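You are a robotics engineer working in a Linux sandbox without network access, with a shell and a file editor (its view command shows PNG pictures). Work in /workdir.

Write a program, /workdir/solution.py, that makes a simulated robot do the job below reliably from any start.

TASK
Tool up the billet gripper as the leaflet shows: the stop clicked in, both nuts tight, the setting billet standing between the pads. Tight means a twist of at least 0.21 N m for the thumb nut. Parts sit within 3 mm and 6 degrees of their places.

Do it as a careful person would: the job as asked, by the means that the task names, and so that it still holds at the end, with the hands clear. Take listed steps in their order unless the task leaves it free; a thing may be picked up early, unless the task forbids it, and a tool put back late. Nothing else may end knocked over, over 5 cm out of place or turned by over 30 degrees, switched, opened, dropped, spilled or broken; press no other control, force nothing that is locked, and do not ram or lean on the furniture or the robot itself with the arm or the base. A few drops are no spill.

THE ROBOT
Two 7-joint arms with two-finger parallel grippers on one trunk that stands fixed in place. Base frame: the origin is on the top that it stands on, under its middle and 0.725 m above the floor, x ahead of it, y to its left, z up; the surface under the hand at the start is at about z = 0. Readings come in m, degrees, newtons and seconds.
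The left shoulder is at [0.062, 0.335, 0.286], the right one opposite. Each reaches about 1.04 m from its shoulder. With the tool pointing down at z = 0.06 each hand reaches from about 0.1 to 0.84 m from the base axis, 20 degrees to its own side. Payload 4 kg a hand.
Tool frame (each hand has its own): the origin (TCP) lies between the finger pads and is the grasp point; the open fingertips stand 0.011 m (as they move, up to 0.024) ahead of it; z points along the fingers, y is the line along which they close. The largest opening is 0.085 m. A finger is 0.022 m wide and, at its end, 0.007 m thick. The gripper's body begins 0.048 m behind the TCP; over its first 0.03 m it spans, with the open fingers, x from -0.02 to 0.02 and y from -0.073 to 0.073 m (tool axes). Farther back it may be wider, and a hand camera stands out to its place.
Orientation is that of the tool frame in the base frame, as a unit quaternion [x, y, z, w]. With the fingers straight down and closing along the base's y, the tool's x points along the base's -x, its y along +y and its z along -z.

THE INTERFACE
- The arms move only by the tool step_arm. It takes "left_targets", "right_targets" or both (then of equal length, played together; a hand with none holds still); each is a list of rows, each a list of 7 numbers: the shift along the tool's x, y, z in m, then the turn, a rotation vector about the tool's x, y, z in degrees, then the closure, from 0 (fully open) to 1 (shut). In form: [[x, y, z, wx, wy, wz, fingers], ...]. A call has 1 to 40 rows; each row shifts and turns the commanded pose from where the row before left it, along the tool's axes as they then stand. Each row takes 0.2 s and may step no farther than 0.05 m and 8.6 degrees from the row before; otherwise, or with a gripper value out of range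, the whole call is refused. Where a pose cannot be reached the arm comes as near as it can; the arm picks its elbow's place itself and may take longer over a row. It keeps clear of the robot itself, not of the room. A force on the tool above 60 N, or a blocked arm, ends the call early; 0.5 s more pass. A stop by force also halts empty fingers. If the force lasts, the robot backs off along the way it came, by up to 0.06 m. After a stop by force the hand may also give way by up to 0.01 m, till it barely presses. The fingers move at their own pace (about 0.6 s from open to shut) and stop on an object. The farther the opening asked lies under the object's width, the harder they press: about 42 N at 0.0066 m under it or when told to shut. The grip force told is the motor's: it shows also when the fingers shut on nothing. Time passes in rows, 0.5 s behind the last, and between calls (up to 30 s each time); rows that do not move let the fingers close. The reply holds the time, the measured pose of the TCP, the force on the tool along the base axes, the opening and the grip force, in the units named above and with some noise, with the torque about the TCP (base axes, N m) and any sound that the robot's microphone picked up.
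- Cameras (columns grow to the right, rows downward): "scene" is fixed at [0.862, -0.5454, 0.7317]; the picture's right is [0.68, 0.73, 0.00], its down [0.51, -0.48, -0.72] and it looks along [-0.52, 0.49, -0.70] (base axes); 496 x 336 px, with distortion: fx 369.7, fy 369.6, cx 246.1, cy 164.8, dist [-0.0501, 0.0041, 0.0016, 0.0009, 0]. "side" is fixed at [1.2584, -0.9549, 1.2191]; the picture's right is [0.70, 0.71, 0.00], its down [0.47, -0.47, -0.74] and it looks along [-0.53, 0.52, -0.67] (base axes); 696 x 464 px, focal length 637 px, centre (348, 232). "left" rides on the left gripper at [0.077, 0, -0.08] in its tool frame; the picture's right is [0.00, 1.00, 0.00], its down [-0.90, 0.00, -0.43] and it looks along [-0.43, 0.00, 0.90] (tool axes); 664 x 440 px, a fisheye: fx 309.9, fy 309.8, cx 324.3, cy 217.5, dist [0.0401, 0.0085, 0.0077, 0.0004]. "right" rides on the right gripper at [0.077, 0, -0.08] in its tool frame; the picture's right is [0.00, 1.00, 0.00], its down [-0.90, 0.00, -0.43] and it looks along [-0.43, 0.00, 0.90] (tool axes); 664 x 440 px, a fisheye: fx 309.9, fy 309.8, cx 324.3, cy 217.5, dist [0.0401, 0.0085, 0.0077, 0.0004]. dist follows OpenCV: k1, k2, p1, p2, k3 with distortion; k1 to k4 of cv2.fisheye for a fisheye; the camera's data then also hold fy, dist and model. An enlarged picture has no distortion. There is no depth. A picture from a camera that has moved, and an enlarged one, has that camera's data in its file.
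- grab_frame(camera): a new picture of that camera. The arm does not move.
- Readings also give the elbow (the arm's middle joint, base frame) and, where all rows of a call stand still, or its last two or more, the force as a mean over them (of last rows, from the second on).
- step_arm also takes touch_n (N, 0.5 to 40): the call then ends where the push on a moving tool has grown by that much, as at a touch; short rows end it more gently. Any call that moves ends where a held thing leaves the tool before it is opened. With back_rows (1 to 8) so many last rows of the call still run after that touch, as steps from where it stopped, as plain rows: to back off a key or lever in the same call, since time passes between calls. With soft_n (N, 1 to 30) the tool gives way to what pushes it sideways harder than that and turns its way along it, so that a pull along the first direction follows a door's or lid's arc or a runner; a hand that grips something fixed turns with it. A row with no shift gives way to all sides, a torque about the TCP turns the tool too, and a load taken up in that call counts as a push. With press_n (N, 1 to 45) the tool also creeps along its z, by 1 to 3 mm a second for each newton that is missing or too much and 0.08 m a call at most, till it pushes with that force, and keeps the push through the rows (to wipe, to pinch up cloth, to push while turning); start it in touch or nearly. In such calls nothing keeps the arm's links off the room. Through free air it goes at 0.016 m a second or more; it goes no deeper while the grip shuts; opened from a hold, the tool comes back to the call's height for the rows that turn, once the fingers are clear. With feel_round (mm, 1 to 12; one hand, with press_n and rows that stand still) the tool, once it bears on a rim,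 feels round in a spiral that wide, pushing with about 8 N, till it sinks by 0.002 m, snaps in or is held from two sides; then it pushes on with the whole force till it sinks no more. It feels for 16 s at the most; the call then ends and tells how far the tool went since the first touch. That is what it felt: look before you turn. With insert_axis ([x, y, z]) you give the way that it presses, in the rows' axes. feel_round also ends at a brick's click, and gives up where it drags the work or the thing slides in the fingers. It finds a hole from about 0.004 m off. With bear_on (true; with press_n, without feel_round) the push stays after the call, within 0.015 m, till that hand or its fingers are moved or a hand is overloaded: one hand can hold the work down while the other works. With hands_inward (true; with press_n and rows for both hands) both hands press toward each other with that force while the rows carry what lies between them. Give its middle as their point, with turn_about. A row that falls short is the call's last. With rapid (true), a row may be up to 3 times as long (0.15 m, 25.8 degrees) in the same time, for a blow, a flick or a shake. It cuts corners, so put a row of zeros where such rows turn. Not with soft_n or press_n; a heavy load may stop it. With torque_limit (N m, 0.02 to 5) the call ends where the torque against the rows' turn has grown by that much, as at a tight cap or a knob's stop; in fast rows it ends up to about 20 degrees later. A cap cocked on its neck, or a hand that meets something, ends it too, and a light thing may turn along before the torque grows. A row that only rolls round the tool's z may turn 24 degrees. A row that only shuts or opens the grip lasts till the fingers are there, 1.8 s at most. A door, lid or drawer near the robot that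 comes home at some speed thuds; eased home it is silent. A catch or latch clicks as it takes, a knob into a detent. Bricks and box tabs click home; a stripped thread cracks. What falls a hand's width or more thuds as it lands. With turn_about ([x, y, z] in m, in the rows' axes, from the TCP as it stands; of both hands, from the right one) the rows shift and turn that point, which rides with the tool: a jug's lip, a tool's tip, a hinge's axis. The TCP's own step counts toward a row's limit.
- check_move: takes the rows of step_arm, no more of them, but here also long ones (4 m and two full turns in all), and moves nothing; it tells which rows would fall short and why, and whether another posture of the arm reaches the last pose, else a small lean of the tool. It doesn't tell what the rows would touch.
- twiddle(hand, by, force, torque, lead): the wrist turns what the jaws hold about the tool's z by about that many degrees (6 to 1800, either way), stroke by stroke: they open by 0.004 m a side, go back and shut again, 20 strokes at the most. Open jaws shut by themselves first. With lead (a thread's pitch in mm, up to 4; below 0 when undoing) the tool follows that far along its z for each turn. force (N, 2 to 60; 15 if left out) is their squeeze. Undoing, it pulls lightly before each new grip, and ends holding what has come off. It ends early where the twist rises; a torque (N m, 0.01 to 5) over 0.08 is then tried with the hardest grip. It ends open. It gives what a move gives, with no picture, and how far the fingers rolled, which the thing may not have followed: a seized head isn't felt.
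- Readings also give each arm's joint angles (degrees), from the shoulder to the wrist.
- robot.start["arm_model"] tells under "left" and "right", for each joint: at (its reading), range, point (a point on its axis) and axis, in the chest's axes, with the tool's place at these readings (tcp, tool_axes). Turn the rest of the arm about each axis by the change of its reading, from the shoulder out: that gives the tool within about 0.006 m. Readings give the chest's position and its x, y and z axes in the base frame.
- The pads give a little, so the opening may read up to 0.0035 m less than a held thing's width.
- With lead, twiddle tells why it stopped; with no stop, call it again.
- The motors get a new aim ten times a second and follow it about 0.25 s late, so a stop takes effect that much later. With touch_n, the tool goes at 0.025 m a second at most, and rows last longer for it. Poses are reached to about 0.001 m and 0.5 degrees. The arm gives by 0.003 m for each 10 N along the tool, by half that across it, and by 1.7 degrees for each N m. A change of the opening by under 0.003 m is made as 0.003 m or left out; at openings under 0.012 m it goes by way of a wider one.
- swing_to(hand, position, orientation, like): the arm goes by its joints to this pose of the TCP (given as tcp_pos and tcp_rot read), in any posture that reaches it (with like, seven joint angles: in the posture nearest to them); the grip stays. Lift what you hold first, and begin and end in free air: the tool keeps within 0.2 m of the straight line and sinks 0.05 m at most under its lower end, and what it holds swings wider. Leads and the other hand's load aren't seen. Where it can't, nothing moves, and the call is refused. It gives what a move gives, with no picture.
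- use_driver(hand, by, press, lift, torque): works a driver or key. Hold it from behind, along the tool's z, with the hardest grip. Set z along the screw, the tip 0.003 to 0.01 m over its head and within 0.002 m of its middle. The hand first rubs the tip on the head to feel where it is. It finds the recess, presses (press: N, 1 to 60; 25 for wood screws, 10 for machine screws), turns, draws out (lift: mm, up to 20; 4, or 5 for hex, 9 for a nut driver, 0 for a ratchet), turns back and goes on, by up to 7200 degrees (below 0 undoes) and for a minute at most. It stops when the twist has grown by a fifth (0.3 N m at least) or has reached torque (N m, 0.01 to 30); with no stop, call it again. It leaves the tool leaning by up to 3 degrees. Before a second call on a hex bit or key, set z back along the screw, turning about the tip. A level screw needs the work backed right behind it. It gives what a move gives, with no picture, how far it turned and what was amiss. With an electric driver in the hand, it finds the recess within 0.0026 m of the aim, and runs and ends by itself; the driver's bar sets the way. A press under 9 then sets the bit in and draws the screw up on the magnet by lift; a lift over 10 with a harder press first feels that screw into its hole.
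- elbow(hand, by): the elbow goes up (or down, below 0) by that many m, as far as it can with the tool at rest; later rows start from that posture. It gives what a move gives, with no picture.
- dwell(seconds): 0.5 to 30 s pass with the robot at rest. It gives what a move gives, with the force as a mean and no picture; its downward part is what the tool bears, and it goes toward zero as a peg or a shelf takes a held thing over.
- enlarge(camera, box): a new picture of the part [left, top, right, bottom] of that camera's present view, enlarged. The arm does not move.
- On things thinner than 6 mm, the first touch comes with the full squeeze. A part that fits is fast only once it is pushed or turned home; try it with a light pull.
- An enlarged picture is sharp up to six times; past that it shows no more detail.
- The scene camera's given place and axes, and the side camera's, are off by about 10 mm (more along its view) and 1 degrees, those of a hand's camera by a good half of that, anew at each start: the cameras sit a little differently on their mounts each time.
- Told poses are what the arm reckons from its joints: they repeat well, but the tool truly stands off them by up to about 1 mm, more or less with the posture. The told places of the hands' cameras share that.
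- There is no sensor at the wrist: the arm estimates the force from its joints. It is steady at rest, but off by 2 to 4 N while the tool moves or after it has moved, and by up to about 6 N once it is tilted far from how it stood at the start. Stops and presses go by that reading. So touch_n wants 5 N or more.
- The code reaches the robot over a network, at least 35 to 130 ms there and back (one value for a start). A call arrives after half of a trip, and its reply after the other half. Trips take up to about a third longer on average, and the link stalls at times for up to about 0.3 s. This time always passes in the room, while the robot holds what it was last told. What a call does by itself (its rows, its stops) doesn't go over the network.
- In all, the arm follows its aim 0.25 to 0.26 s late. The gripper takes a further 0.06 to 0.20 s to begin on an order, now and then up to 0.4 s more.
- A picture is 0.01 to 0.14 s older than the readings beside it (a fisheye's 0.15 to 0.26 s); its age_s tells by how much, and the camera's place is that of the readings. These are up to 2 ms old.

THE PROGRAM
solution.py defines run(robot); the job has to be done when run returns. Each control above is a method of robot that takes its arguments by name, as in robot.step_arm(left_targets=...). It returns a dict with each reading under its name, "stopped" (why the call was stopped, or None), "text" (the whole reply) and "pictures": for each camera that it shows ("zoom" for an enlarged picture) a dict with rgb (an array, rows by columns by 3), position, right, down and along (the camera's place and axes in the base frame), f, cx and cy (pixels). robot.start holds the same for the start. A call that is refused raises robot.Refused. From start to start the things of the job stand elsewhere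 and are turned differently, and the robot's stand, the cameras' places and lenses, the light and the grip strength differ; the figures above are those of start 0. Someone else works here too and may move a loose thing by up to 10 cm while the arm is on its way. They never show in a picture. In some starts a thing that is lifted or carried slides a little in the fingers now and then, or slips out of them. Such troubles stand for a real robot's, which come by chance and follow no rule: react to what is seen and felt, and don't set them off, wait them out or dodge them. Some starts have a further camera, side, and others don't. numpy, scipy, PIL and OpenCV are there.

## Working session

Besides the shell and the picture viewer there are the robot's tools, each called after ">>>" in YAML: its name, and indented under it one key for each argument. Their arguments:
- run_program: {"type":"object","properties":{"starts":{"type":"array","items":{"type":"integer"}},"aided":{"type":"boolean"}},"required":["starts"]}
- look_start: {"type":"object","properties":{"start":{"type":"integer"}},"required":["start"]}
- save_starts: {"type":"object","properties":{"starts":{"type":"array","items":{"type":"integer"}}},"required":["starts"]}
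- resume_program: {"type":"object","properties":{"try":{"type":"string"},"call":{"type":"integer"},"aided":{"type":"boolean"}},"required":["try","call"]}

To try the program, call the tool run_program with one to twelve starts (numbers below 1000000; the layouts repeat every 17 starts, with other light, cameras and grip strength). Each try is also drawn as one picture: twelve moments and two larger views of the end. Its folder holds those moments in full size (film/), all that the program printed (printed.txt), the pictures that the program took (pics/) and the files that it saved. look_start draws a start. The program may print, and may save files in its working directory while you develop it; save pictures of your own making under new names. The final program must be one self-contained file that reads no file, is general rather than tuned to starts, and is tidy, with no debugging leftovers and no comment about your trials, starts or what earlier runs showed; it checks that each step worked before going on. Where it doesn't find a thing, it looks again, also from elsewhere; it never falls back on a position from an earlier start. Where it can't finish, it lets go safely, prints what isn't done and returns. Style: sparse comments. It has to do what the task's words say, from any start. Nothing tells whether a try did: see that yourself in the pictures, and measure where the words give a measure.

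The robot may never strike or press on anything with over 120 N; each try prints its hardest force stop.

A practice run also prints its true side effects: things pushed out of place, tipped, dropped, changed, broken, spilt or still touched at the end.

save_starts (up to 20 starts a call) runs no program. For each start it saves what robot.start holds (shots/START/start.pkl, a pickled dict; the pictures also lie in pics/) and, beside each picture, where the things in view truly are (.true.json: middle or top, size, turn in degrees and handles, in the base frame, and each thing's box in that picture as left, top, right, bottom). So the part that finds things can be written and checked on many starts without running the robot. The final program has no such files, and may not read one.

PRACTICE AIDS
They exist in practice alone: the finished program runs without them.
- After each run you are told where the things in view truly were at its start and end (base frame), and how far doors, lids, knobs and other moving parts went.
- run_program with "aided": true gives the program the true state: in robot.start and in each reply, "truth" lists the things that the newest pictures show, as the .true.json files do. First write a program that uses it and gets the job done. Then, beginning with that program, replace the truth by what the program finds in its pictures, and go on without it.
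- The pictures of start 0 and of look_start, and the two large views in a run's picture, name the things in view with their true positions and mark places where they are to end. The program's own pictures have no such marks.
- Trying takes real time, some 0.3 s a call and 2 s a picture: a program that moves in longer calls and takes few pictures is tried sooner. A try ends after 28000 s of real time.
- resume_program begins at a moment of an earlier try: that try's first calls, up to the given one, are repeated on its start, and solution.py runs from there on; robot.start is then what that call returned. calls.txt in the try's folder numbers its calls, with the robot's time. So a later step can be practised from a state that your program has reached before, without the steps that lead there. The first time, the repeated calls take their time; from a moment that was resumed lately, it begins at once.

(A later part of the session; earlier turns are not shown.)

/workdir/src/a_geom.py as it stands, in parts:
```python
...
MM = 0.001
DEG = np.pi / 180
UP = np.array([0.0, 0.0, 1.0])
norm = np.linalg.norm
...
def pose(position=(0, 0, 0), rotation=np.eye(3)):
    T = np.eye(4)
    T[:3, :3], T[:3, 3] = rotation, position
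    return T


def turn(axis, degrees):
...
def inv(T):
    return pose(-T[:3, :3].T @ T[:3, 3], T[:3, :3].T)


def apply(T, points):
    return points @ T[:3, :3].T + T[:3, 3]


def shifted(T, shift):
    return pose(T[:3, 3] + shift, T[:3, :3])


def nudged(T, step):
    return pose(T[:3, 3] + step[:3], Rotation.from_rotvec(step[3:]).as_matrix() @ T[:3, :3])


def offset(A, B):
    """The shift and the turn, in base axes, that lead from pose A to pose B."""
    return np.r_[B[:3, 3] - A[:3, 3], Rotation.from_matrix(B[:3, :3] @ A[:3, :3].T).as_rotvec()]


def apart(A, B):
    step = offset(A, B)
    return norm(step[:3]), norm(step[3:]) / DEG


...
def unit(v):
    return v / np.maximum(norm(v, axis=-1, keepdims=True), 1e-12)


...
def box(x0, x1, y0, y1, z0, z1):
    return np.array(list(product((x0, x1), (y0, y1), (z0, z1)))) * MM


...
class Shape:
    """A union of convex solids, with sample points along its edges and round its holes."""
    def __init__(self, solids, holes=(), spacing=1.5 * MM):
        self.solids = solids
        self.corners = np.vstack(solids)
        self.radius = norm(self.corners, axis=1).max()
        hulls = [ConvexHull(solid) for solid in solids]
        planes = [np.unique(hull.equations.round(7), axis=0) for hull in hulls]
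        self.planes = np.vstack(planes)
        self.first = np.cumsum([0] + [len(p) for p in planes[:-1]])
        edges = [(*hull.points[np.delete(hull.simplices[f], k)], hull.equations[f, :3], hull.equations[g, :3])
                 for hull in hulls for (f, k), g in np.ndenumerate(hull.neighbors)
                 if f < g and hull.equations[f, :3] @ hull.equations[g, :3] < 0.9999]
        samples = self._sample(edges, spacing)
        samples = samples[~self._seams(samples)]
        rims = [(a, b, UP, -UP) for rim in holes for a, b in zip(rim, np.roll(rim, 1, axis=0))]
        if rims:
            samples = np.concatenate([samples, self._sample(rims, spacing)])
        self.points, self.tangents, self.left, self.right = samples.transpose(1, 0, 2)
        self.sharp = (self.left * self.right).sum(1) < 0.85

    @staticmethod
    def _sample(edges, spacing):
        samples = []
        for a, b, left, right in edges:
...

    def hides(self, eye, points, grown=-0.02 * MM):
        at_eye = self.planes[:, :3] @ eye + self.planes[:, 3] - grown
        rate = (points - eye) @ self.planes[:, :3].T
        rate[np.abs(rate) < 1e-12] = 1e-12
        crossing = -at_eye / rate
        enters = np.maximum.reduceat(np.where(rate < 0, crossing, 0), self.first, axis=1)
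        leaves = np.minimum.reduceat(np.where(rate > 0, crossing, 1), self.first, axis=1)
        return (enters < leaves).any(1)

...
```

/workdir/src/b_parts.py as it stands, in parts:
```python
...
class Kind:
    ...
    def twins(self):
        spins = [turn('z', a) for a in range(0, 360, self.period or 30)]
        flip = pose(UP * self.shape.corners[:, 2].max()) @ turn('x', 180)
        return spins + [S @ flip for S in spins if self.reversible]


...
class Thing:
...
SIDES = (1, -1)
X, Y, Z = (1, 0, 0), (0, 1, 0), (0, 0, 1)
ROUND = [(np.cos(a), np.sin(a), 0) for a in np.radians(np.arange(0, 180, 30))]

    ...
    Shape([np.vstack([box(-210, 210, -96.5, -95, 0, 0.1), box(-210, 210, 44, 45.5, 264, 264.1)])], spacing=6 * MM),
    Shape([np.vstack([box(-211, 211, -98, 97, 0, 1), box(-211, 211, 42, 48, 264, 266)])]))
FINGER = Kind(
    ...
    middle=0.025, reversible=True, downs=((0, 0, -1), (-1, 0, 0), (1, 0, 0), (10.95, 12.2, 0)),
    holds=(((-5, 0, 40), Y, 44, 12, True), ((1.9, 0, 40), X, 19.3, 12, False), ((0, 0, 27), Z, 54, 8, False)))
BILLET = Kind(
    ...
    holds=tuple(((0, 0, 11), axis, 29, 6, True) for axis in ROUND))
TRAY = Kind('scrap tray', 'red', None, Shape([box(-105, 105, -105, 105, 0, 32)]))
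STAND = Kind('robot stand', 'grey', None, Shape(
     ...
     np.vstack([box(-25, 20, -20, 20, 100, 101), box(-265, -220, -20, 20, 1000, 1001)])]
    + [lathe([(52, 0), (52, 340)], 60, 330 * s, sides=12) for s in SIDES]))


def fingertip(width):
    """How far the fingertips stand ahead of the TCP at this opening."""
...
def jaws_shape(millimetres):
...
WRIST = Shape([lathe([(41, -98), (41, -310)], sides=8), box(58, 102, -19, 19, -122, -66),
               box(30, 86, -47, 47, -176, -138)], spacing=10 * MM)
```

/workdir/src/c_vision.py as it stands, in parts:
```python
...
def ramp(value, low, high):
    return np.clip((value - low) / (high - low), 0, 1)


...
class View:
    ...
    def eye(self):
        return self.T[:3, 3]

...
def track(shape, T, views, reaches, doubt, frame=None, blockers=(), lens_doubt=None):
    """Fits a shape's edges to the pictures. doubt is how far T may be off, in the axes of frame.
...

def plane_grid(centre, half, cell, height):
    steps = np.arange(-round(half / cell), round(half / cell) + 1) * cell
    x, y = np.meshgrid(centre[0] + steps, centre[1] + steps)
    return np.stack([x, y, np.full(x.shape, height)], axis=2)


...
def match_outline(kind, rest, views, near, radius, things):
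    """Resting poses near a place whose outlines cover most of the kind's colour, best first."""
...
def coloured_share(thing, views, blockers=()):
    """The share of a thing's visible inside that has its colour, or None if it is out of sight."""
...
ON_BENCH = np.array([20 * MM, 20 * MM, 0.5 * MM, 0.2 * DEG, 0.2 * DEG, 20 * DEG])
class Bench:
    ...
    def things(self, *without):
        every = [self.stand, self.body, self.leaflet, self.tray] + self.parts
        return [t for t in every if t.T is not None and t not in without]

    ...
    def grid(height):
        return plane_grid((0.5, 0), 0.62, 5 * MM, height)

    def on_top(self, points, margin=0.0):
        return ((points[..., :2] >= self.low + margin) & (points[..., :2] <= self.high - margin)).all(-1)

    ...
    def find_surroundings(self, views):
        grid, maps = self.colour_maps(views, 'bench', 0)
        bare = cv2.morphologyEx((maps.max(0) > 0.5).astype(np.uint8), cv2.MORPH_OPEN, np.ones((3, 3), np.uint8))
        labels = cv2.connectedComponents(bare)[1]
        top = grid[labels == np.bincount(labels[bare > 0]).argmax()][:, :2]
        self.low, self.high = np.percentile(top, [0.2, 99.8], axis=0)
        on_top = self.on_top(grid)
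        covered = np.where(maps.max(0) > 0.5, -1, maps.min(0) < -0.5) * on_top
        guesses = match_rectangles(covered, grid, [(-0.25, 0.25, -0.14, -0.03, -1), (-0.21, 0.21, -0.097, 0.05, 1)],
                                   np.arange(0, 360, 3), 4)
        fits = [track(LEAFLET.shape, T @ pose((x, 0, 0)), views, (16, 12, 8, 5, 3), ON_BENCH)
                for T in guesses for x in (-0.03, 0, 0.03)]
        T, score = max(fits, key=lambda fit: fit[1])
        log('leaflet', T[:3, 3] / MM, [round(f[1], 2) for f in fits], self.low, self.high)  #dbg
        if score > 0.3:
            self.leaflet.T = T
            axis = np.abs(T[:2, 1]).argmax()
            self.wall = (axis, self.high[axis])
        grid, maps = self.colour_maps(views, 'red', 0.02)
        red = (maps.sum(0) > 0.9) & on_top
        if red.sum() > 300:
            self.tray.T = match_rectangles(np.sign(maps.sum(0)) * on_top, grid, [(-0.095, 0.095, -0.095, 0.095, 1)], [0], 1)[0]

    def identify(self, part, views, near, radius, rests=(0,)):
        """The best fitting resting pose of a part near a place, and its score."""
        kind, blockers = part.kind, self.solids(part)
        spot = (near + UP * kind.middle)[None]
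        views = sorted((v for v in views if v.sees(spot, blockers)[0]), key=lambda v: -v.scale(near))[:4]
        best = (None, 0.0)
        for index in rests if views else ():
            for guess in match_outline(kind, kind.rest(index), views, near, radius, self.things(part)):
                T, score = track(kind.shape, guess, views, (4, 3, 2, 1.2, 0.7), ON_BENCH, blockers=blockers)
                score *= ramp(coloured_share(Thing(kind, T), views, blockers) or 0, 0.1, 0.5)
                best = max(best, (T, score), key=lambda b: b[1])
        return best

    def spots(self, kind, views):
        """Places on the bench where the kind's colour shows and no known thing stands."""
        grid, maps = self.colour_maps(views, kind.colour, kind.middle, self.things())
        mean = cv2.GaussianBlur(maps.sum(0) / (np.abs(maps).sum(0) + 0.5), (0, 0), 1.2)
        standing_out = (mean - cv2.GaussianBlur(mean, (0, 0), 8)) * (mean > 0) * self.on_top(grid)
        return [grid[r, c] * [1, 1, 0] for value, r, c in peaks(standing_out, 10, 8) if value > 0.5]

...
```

View /workdir/pics/m.png

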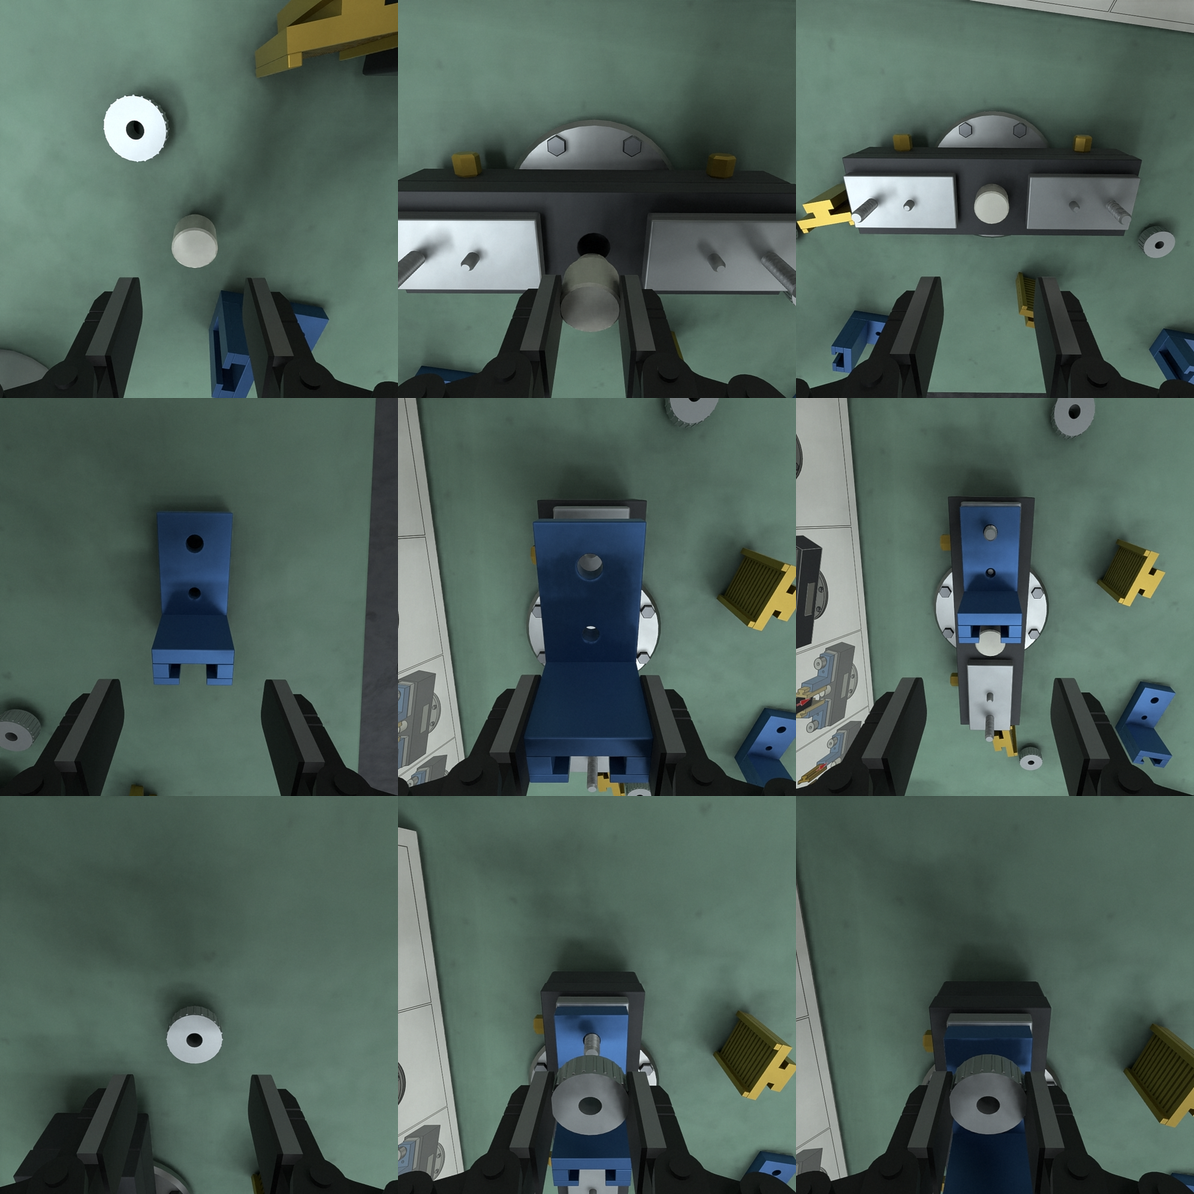

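```bash
cd /workdir && python - <<'E'
s=open('src/a_geom.py').read()
s=s.replace("""        self.sharp = (self.left * self.right).sum(1) < 0.85

""","""        self.sharp = (self.left * self.right).sum(1) < 0.85
        probes = np.vstack([self.corners, self.points])
        self.probes = probes[np.unique((probes / max(3 * MM, spacing)).round(), axis=0, return_index=True)[1]]

""")
s=s.replace("""    def hides(self""","""    def gap(self, T, other, other_T):
        relative = inv(other_T) @ T
        rough = other.distance(relative[None, :3, 3])[0] - self.radius
        if rough > 0.05:
            return rough
        gap = other.distance(apply(relative, self.probes)).min()
        return gap if gap > 0.05 else min(gap, self.distance(apply(inv(relative), other.probes)).min())

    def hides(self""")
open('src/a_geom.py','w').write(s)
s=open('src/b_parts.py').read()
s=s.replace("np.arange(0, 180, 30))]","np.arange(0, 180, 15))]").replace("self.period or 30)]","self.period or 15)]")
s=s.replace("box(-211, 211, 42, 48, 264, 266)])]))","box(-211, 211, 42, 48, 264, 266)])], spacing=10 * MM))")
s=s.replace("Shape([box(-105, 105, -105, 105, 0, 32)]))","Shape([box(-115, 115, -115, 115, 0, 32)], spacing=10 * MM))")
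s=s.replace("sides=12) for s in SIDES]))\n\n\ndef fingertip","sides=12) for s in SIDES], spacing=15 * MM))\n\n\ndef fingertip")
s=s.replace("((-5, 0, 40), Y, 44, 12, True)","((-5, 0, 42), Y, 44, 10, True)")
open('src/b_parts.py','w').write(s)
s=open('src/c_vision.py').read()
old=s[s.index("        best = (None, 0.0)\n        for index in rests"):s.index("    def spots(")]
new='''
        def fit(guess):
            T, score = track(kind.shape, guess, views, (4, 3, 2, 1.2, 0.7), ON_BENCH, blockers=blockers)
            return T, score * ramp(coloured_share(Thing(kind, T), views, blockers) or 0, 0.1, 0.5)

        if not views:
            return None, 0.0
        guesses = [T for i in rests for T in match_outline(kind, kind.rest(i), views, near, radius, self.things(part))]
        T, score = best_fit(map(fit, guesses))
        if kind.period and score > 0.3:
            return best_fit(fit(nudged(T, np.r_[0, 0, 0, UP * yaw * DEG])) for yaw in (0, 8, -8, 18, -18))
        return T, score

'''
s=s.replace(old,new)
s=s.replace("def plane_grid(","def best_fit(fits):\n    return max(fits, key=lambda fit: fit[1])\n\n\ndef plane_grid(")
s=s.replace("T, score = max(fits, key=lambda fit: fit[1])","T, score = best_fit(fits)")
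s=s.replace("* self.on_top(grid)\n        return [grid[r, c]","* self.on_top(grid, 0.025)\n        return [grid[r, c]")
open('src/c_vision.py','w').write(s)
E
cat > src/d_arm.py <<'E'


# ---------------------------------------------------------------- the arms

class Setback(Exception):
    """A step has not worked."""


UPPER_ARM, FOREARM, HAND = 0.4208, 0.3143, 0.3095
JOINT_LOW = np.array([-175, -126, -175, 12, -175, -117, -175])
JOINT_HIGH = np.array([175, 126, 175, 145, 175, 117, 175])
SWIVELS = np.array([0, -15, 15, -30, 30, -50, 50])


def rotations(axes, *angles):
    return Rotation.from_euler(axes, np.column_stack(angles)).as_matrix()


def pointing_down(x, y, z, yaw):
    return pose((x, y, z)) @ turn('z', yaw) @ turn('y', 180)


def rows_between(start, target, step, closure):
    distance, angle = apart(start, target)
    count = int(np.clip(np.ceil(max(distance / step, angle / 4)), 1, 40))
    shift, twist = np.split(offset(start, target) / count, 2)
    rows, R = [], start[:3, :3]
    for _ in range(count):
        rows.append(np.r_[shift @ R, twist @ R / DEG, closure].tolist())
        R = Rotation.from_rotvec(twist).as_matrix() @ R
    return rows


class Arm:
    def __init__(self, robot, side):
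        self.robot, self.side, self.sign = robot, side, 1 if side == 'left' else -1
        self.base = np.array([0.06, 0.33 * self.sign, 0.2858])
        self.senses = np.array([-self.sign, 1, self.sign, 1, self.sign, 1, self.sign])
        self.closure, self.heard = 0.0, ''
        self.read(robot.start)

    def read(self, reply):
        position, rotation, joints, self.width = (
            reply[f'{self.side}_{name}'] for name in ('tcp_pos', 'tcp_rot', 'joint angles', 'gripper_width'))
        self.T, self.joints = pose(position, Rotation.from_quat(rotation).as_matrix()), np.array(joints)
        self.heard += str(reply.get('heard') or '')
        log_reply(self, reply)  #dbg
        return reply

    def forward(self, joints):
        """Points along the links, and the tool's pose, for each row of joint angles."""
        a = (np.atleast_2d(joints) * self.senses * DEG).T
        upper = rotations('ZYZ', *a[:3])
        lower = upper @ rotations('Y', a[3])
        tool = lower @ rotations('ZYZ', a[4], a[5], a[6] + np.pi)
        shoulder = self.base + self.sign * 0.0118 * rotations('Z', a[0])[..., 1]
        elbow = shoulder + upper @ [0, -0.0064 * self.sign, UPPER_ARM]
        wrist = elbow + lower @ [0, -0.0064 * self.sign, FOREARM]
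        links = np.concatenate([np.linspace(shoulder, elbow, 8)[3:], np.linspace(elbow, wrist, 6)[1:]])
        return links.swapaxes(0, 1), [pose(p + HAND * R[:, 2], R) for p, R in zip(wrist, tool)]

    def inverse(self, T):
        """Joint angles for a pose, one row for each swivel of the elbow; a straight elbow if it is too far."""
        lateral = np.zeros((len(SWIVELS), 3))
        for _ in range(3):
            reach = T[:3, 3] - HAND * T[:3, 2] - self.base - lateral
            length, along = norm(reach, axis=1, keepdims=True), unit(reach)
            level = unit(np.cross(UP, along))
            outward = np.cos(SWIVELS * DEG)[:, None] * np.cross(along, level) + np.sin(SWIVELS * DEG)[:, None] * level
            cosine = np.clip((UPPER_ARM ** 2 + length ** 2 - FOREARM ** 2) / (2 * UPPER_ARM * length), -1, 1)
            upper, hinge = cosine * along + np.sqrt(1 - cosine ** 2) * outward, np.cross(outward, along)
            lean = np.where((upper * along)[:, :2].sum(1) < 0, -1, 1)
            pan, lift = np.arctan2(lean * upper[:, 1], lean * upper[:, 0]), lean * np.arccos(np.clip(upper[:, 2], -1, 1))
            shoulder = rotations('ZY', pan, lift)
            lateral = self.sign * (0.0118 * shoulder[..., 1] - 0.0128 * hinge)
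        roll = np.arctan2(-(hinge * shoulder[..., 0]).sum(1), (hinge * shoulder[..., 1]).sum(1))
        bend = np.arccos(np.clip((length[:, 0] ** 2 - UPPER_ARM ** 2 - FOREARM ** 2) / (2 * UPPER_ARM * FOREARM), -1, 1))
        M = (shoulder @ rotations('ZY', roll, bend)).swapaxes(1, 2) @ (T @ turn('z', 180))[:3, :3]
        wrist = np.arctan2(M[:, 1, 2], M[:, 0, 2]), np.arccos(np.clip(M[:, 2, 2], -1, 1)), np.arctan2(M[:, 2, 1], -M[:, 2, 0])
        return np.column_stack([pan, lift, roll, bend, *wrist]) * self.senses / DEG

    def step(self, rows, **options):
        return self.read(self.robot.step_arm(**{f'{self.side}_targets': rows}, **options))['stopped']

    def move(self, target, speed=0.12, **options):
        """Goes straight to a pose. Returns why it stopped short, or None."""
        return self.step(rows_between(self.T, target, 0.2 * speed, self.closure), **options)

    def stay(self, count=1, **options):
        return self.step([[0.0] * 6 + [self.closure]] * count, **options)

    def set_opening(self, width):
        self.closure = float(np.clip(1 - width / 0.085, 0, 1))
        self.stay()

    def rest(self):
        self.read(self.robot.dwell(seconds=0.5))

    def swing(self, T, joints, halvings=3):
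        try:
            reply = self.robot.swing_to(hand=self.side, position=T[:3, 3].tolist(), like=joints.tolist(),
                                        orientation=Rotation.from_matrix(T[:3, :3]).as_quat().tolist())
        except self.robot.Refused as refusal:
            log('swing refused', refusal, self.joints, joints)  #dbg
            if not halvings:
                raise Setback(f'the arm would not swing: {refusal}')
            middle = (self.joints + joints) / 2
            self.swing(self.forward(middle)[1][0], middle, halvings - 1)
            self.swing(T, joints, halvings - 1)
        else:
            if self.read(reply)['stopped']:
                raise Setback(f"a swing was stopped: {reply['stopped']}")


@dataclass(eq=False)
class Hand:
    """The gripper at some opening, with what it carries and what it may come near."""
    width: float
    load: tuple = None
    ignores: tuple = ()

    def solids(self, T):
        own = [(jaws_shape(round(self.width / MM)), T), (WRIST, T)]
        return own + [(self.load[0], T @ self.load[1])] if self.load else own


def slab(x0, y0, z1):
    return Shape([box(x0, 3000, y0, 3000, -500, z1)], spacing=10.0)


BENCH_TOP = slab(-3000, -3000, 0)
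WALLS = (slab(0, -3000, 3000), slab(-3000, 0, 3000))
LINK_RADIUS = 0.055


class Pilot:
    """Chooses postures and ways for an arm that keep clear of the room and of the other arm."""

    def __init__(self, arm, other, bench):
        self.arm, self.other, self.bench = arm, other, bench

    def obstacles(self, ignores=()):
        solids = self.bench.solids(*ignores) + Hand(self.other.width).solids(self.other.T)
        if self.bench.wall:
            axis, place = self.bench.wall
            solids.append((WALLS[axis], pose(np.eye(3)[axis] * (place - 0.02))))
        return solids

    def hand_gap(self, hand, T):
        return min(shape.gap(S, *obstacle) for obstacle in self.obstacles(hand.ignores) for shape, S in hand.solids(T))

    @staticmethod
    def height(hand, T):
        return min(apply(S, shape.corners)[:, 2].min() for shape, S in hand.solids(T))

    def link_gaps(self, joints):
        links = self.arm.forward(joints)[0]
        flat = links.reshape(-1, 3)
        gaps = [shape.distance(apply(inv(T), flat)) for shape, T in self.obstacles(self.bench.parts)]
        gaps.append(norm(flat[:, None] - self.other.forward(self.other.joints)[0], axis=2).min(1) - LINK_RADIUS)
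        return np.min(gaps + [flat[:, 2] - 0.08], axis=0).reshape(len(links), -1).min(1) - LINK_RADIUS

    def posture(self, *poses, roll=(-168, 168)):
        """Joint angles at the first pose from which straight moves reach the others, and how awkward they are."""
        joints = np.array([self.arm.inverse(T) for T in poses])
        margin = np.minimum(joints - JOINT_LOW, JOINT_HIGH - joints).min((0, 2))
        fit = (margin > 3) & (np.abs(joints - joints[0]).max((0, 2)) < 70) & (joints[..., 5] > 12).all(0)
        fit &= ((joints[..., 6] > roll[0]) & (joints[..., 6] < roll[1])).all(0)
        if fit.any():
            gaps = self.link_gaps(joints.reshape(-1, 7)).reshape(len(poses), -1).min(0)
            fit &= gaps > 0.02
            cost = np.abs(SWIVELS) / 30 + ramp(margin, 15, 3) + 2 * ramp(gaps, 0.06, 0.02) + np.where(fit, 0, np.inf)
            if fit.any():
                return joints[0, cost.argmin()], cost.min()
        return None, np.inf

    def raised(self, joints, height):
        """A posture like the given one with the tool higher up, and drawn in if it has to be."""
        T = self.arm.forward(joints)[1][0]
        for inward in (0, 0.1, 0.2, 0.3, -0.2) if height > T[2, 3] + 0.02 else ():
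            options = self.arm.inverse(shifted(T, np.r_[inward * (self.arm.base - T[:3, 3])[:2], height - T[2, 3]]))
            options[:, 6] = np.clip(joints[6] + (options[:, 6] - joints[6] + 180) % 360 - 180, -170, 170)
            options = options[((options > JOINT_LOW + 2) & (options < JOINT_HIGH - 2)).all(1)]
            if len(options):
                return options[np.abs(options - joints).sum(1).argmin()]
        return None

    def route(self, goal, hand):
        """Postures on the way to a goal between which the arm can swing freely."""
        start = self.arm.joints
        nodes, groups = [start, goal], []
        for joints in (start, (start + goal) / 2, goal):
            lifted = [q for q in (self.raised(joints, z) for z in (0.2, 0.28, 0.36, 0.42)) if q is not None]
            groups.append([None, *range(len(nodes), len(nodes) + len(lifted))])
            nodes += lifted

        @lru_cache(maxsize=None)
        def lack(a, b):
            joints = np.linspace(nodes[a], nodes[b], 3 + int(np.abs((nodes[b] - nodes[a]) / [3, 3, 3, 3, 5, 5, 12]).max()))
            gaps = np.minimum(self.link_gaps(joints),
                              [min(self.hand_gap(hand, T), self.height(hand, T)) for T in self.arm.forward(joints)[1]])
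            return max(0, min([0.03] + [0.85 * gaps[end] for end, node in ((0, a), (-1, b)) if node < 2]) - gaps.min())

        paths = [[0, *(n for n in vias if n is not None), 1] for vias in product(*groups)]
        paths.sort(key=lambda path: sum(30 + np.abs(nodes[a] - nodes[b]).max() for a, b in zip(path, path[1:])))
        for allowed in (0, 0.008, 0.016):
            for path in paths:
                if all(lack(a, b) <= allowed for a, b in zip(path, path[1:])):
                    log('route', path, allowed, goal.round())  #dbg
                    return [nodes[n] for n in path[1:-1]]
        raise Setback('there is no free way for the arm')

    def travel(self, T, hand=None, joints=None):
        joints = self.posture(T)[0] if joints is None else joints
        if joints is None:
            raise Setback('a pose is out of reach')
        for via in self.route(joints, hand or Hand(self.arm.width)):
            self.arm.swing(self.arm.forward(via)[1][0], via)
        self.arm.swing(T, joints)
E
sed -i '/^BENCH_TOP = slab/d' src/d_arm.py
```

```text
(no output)
```

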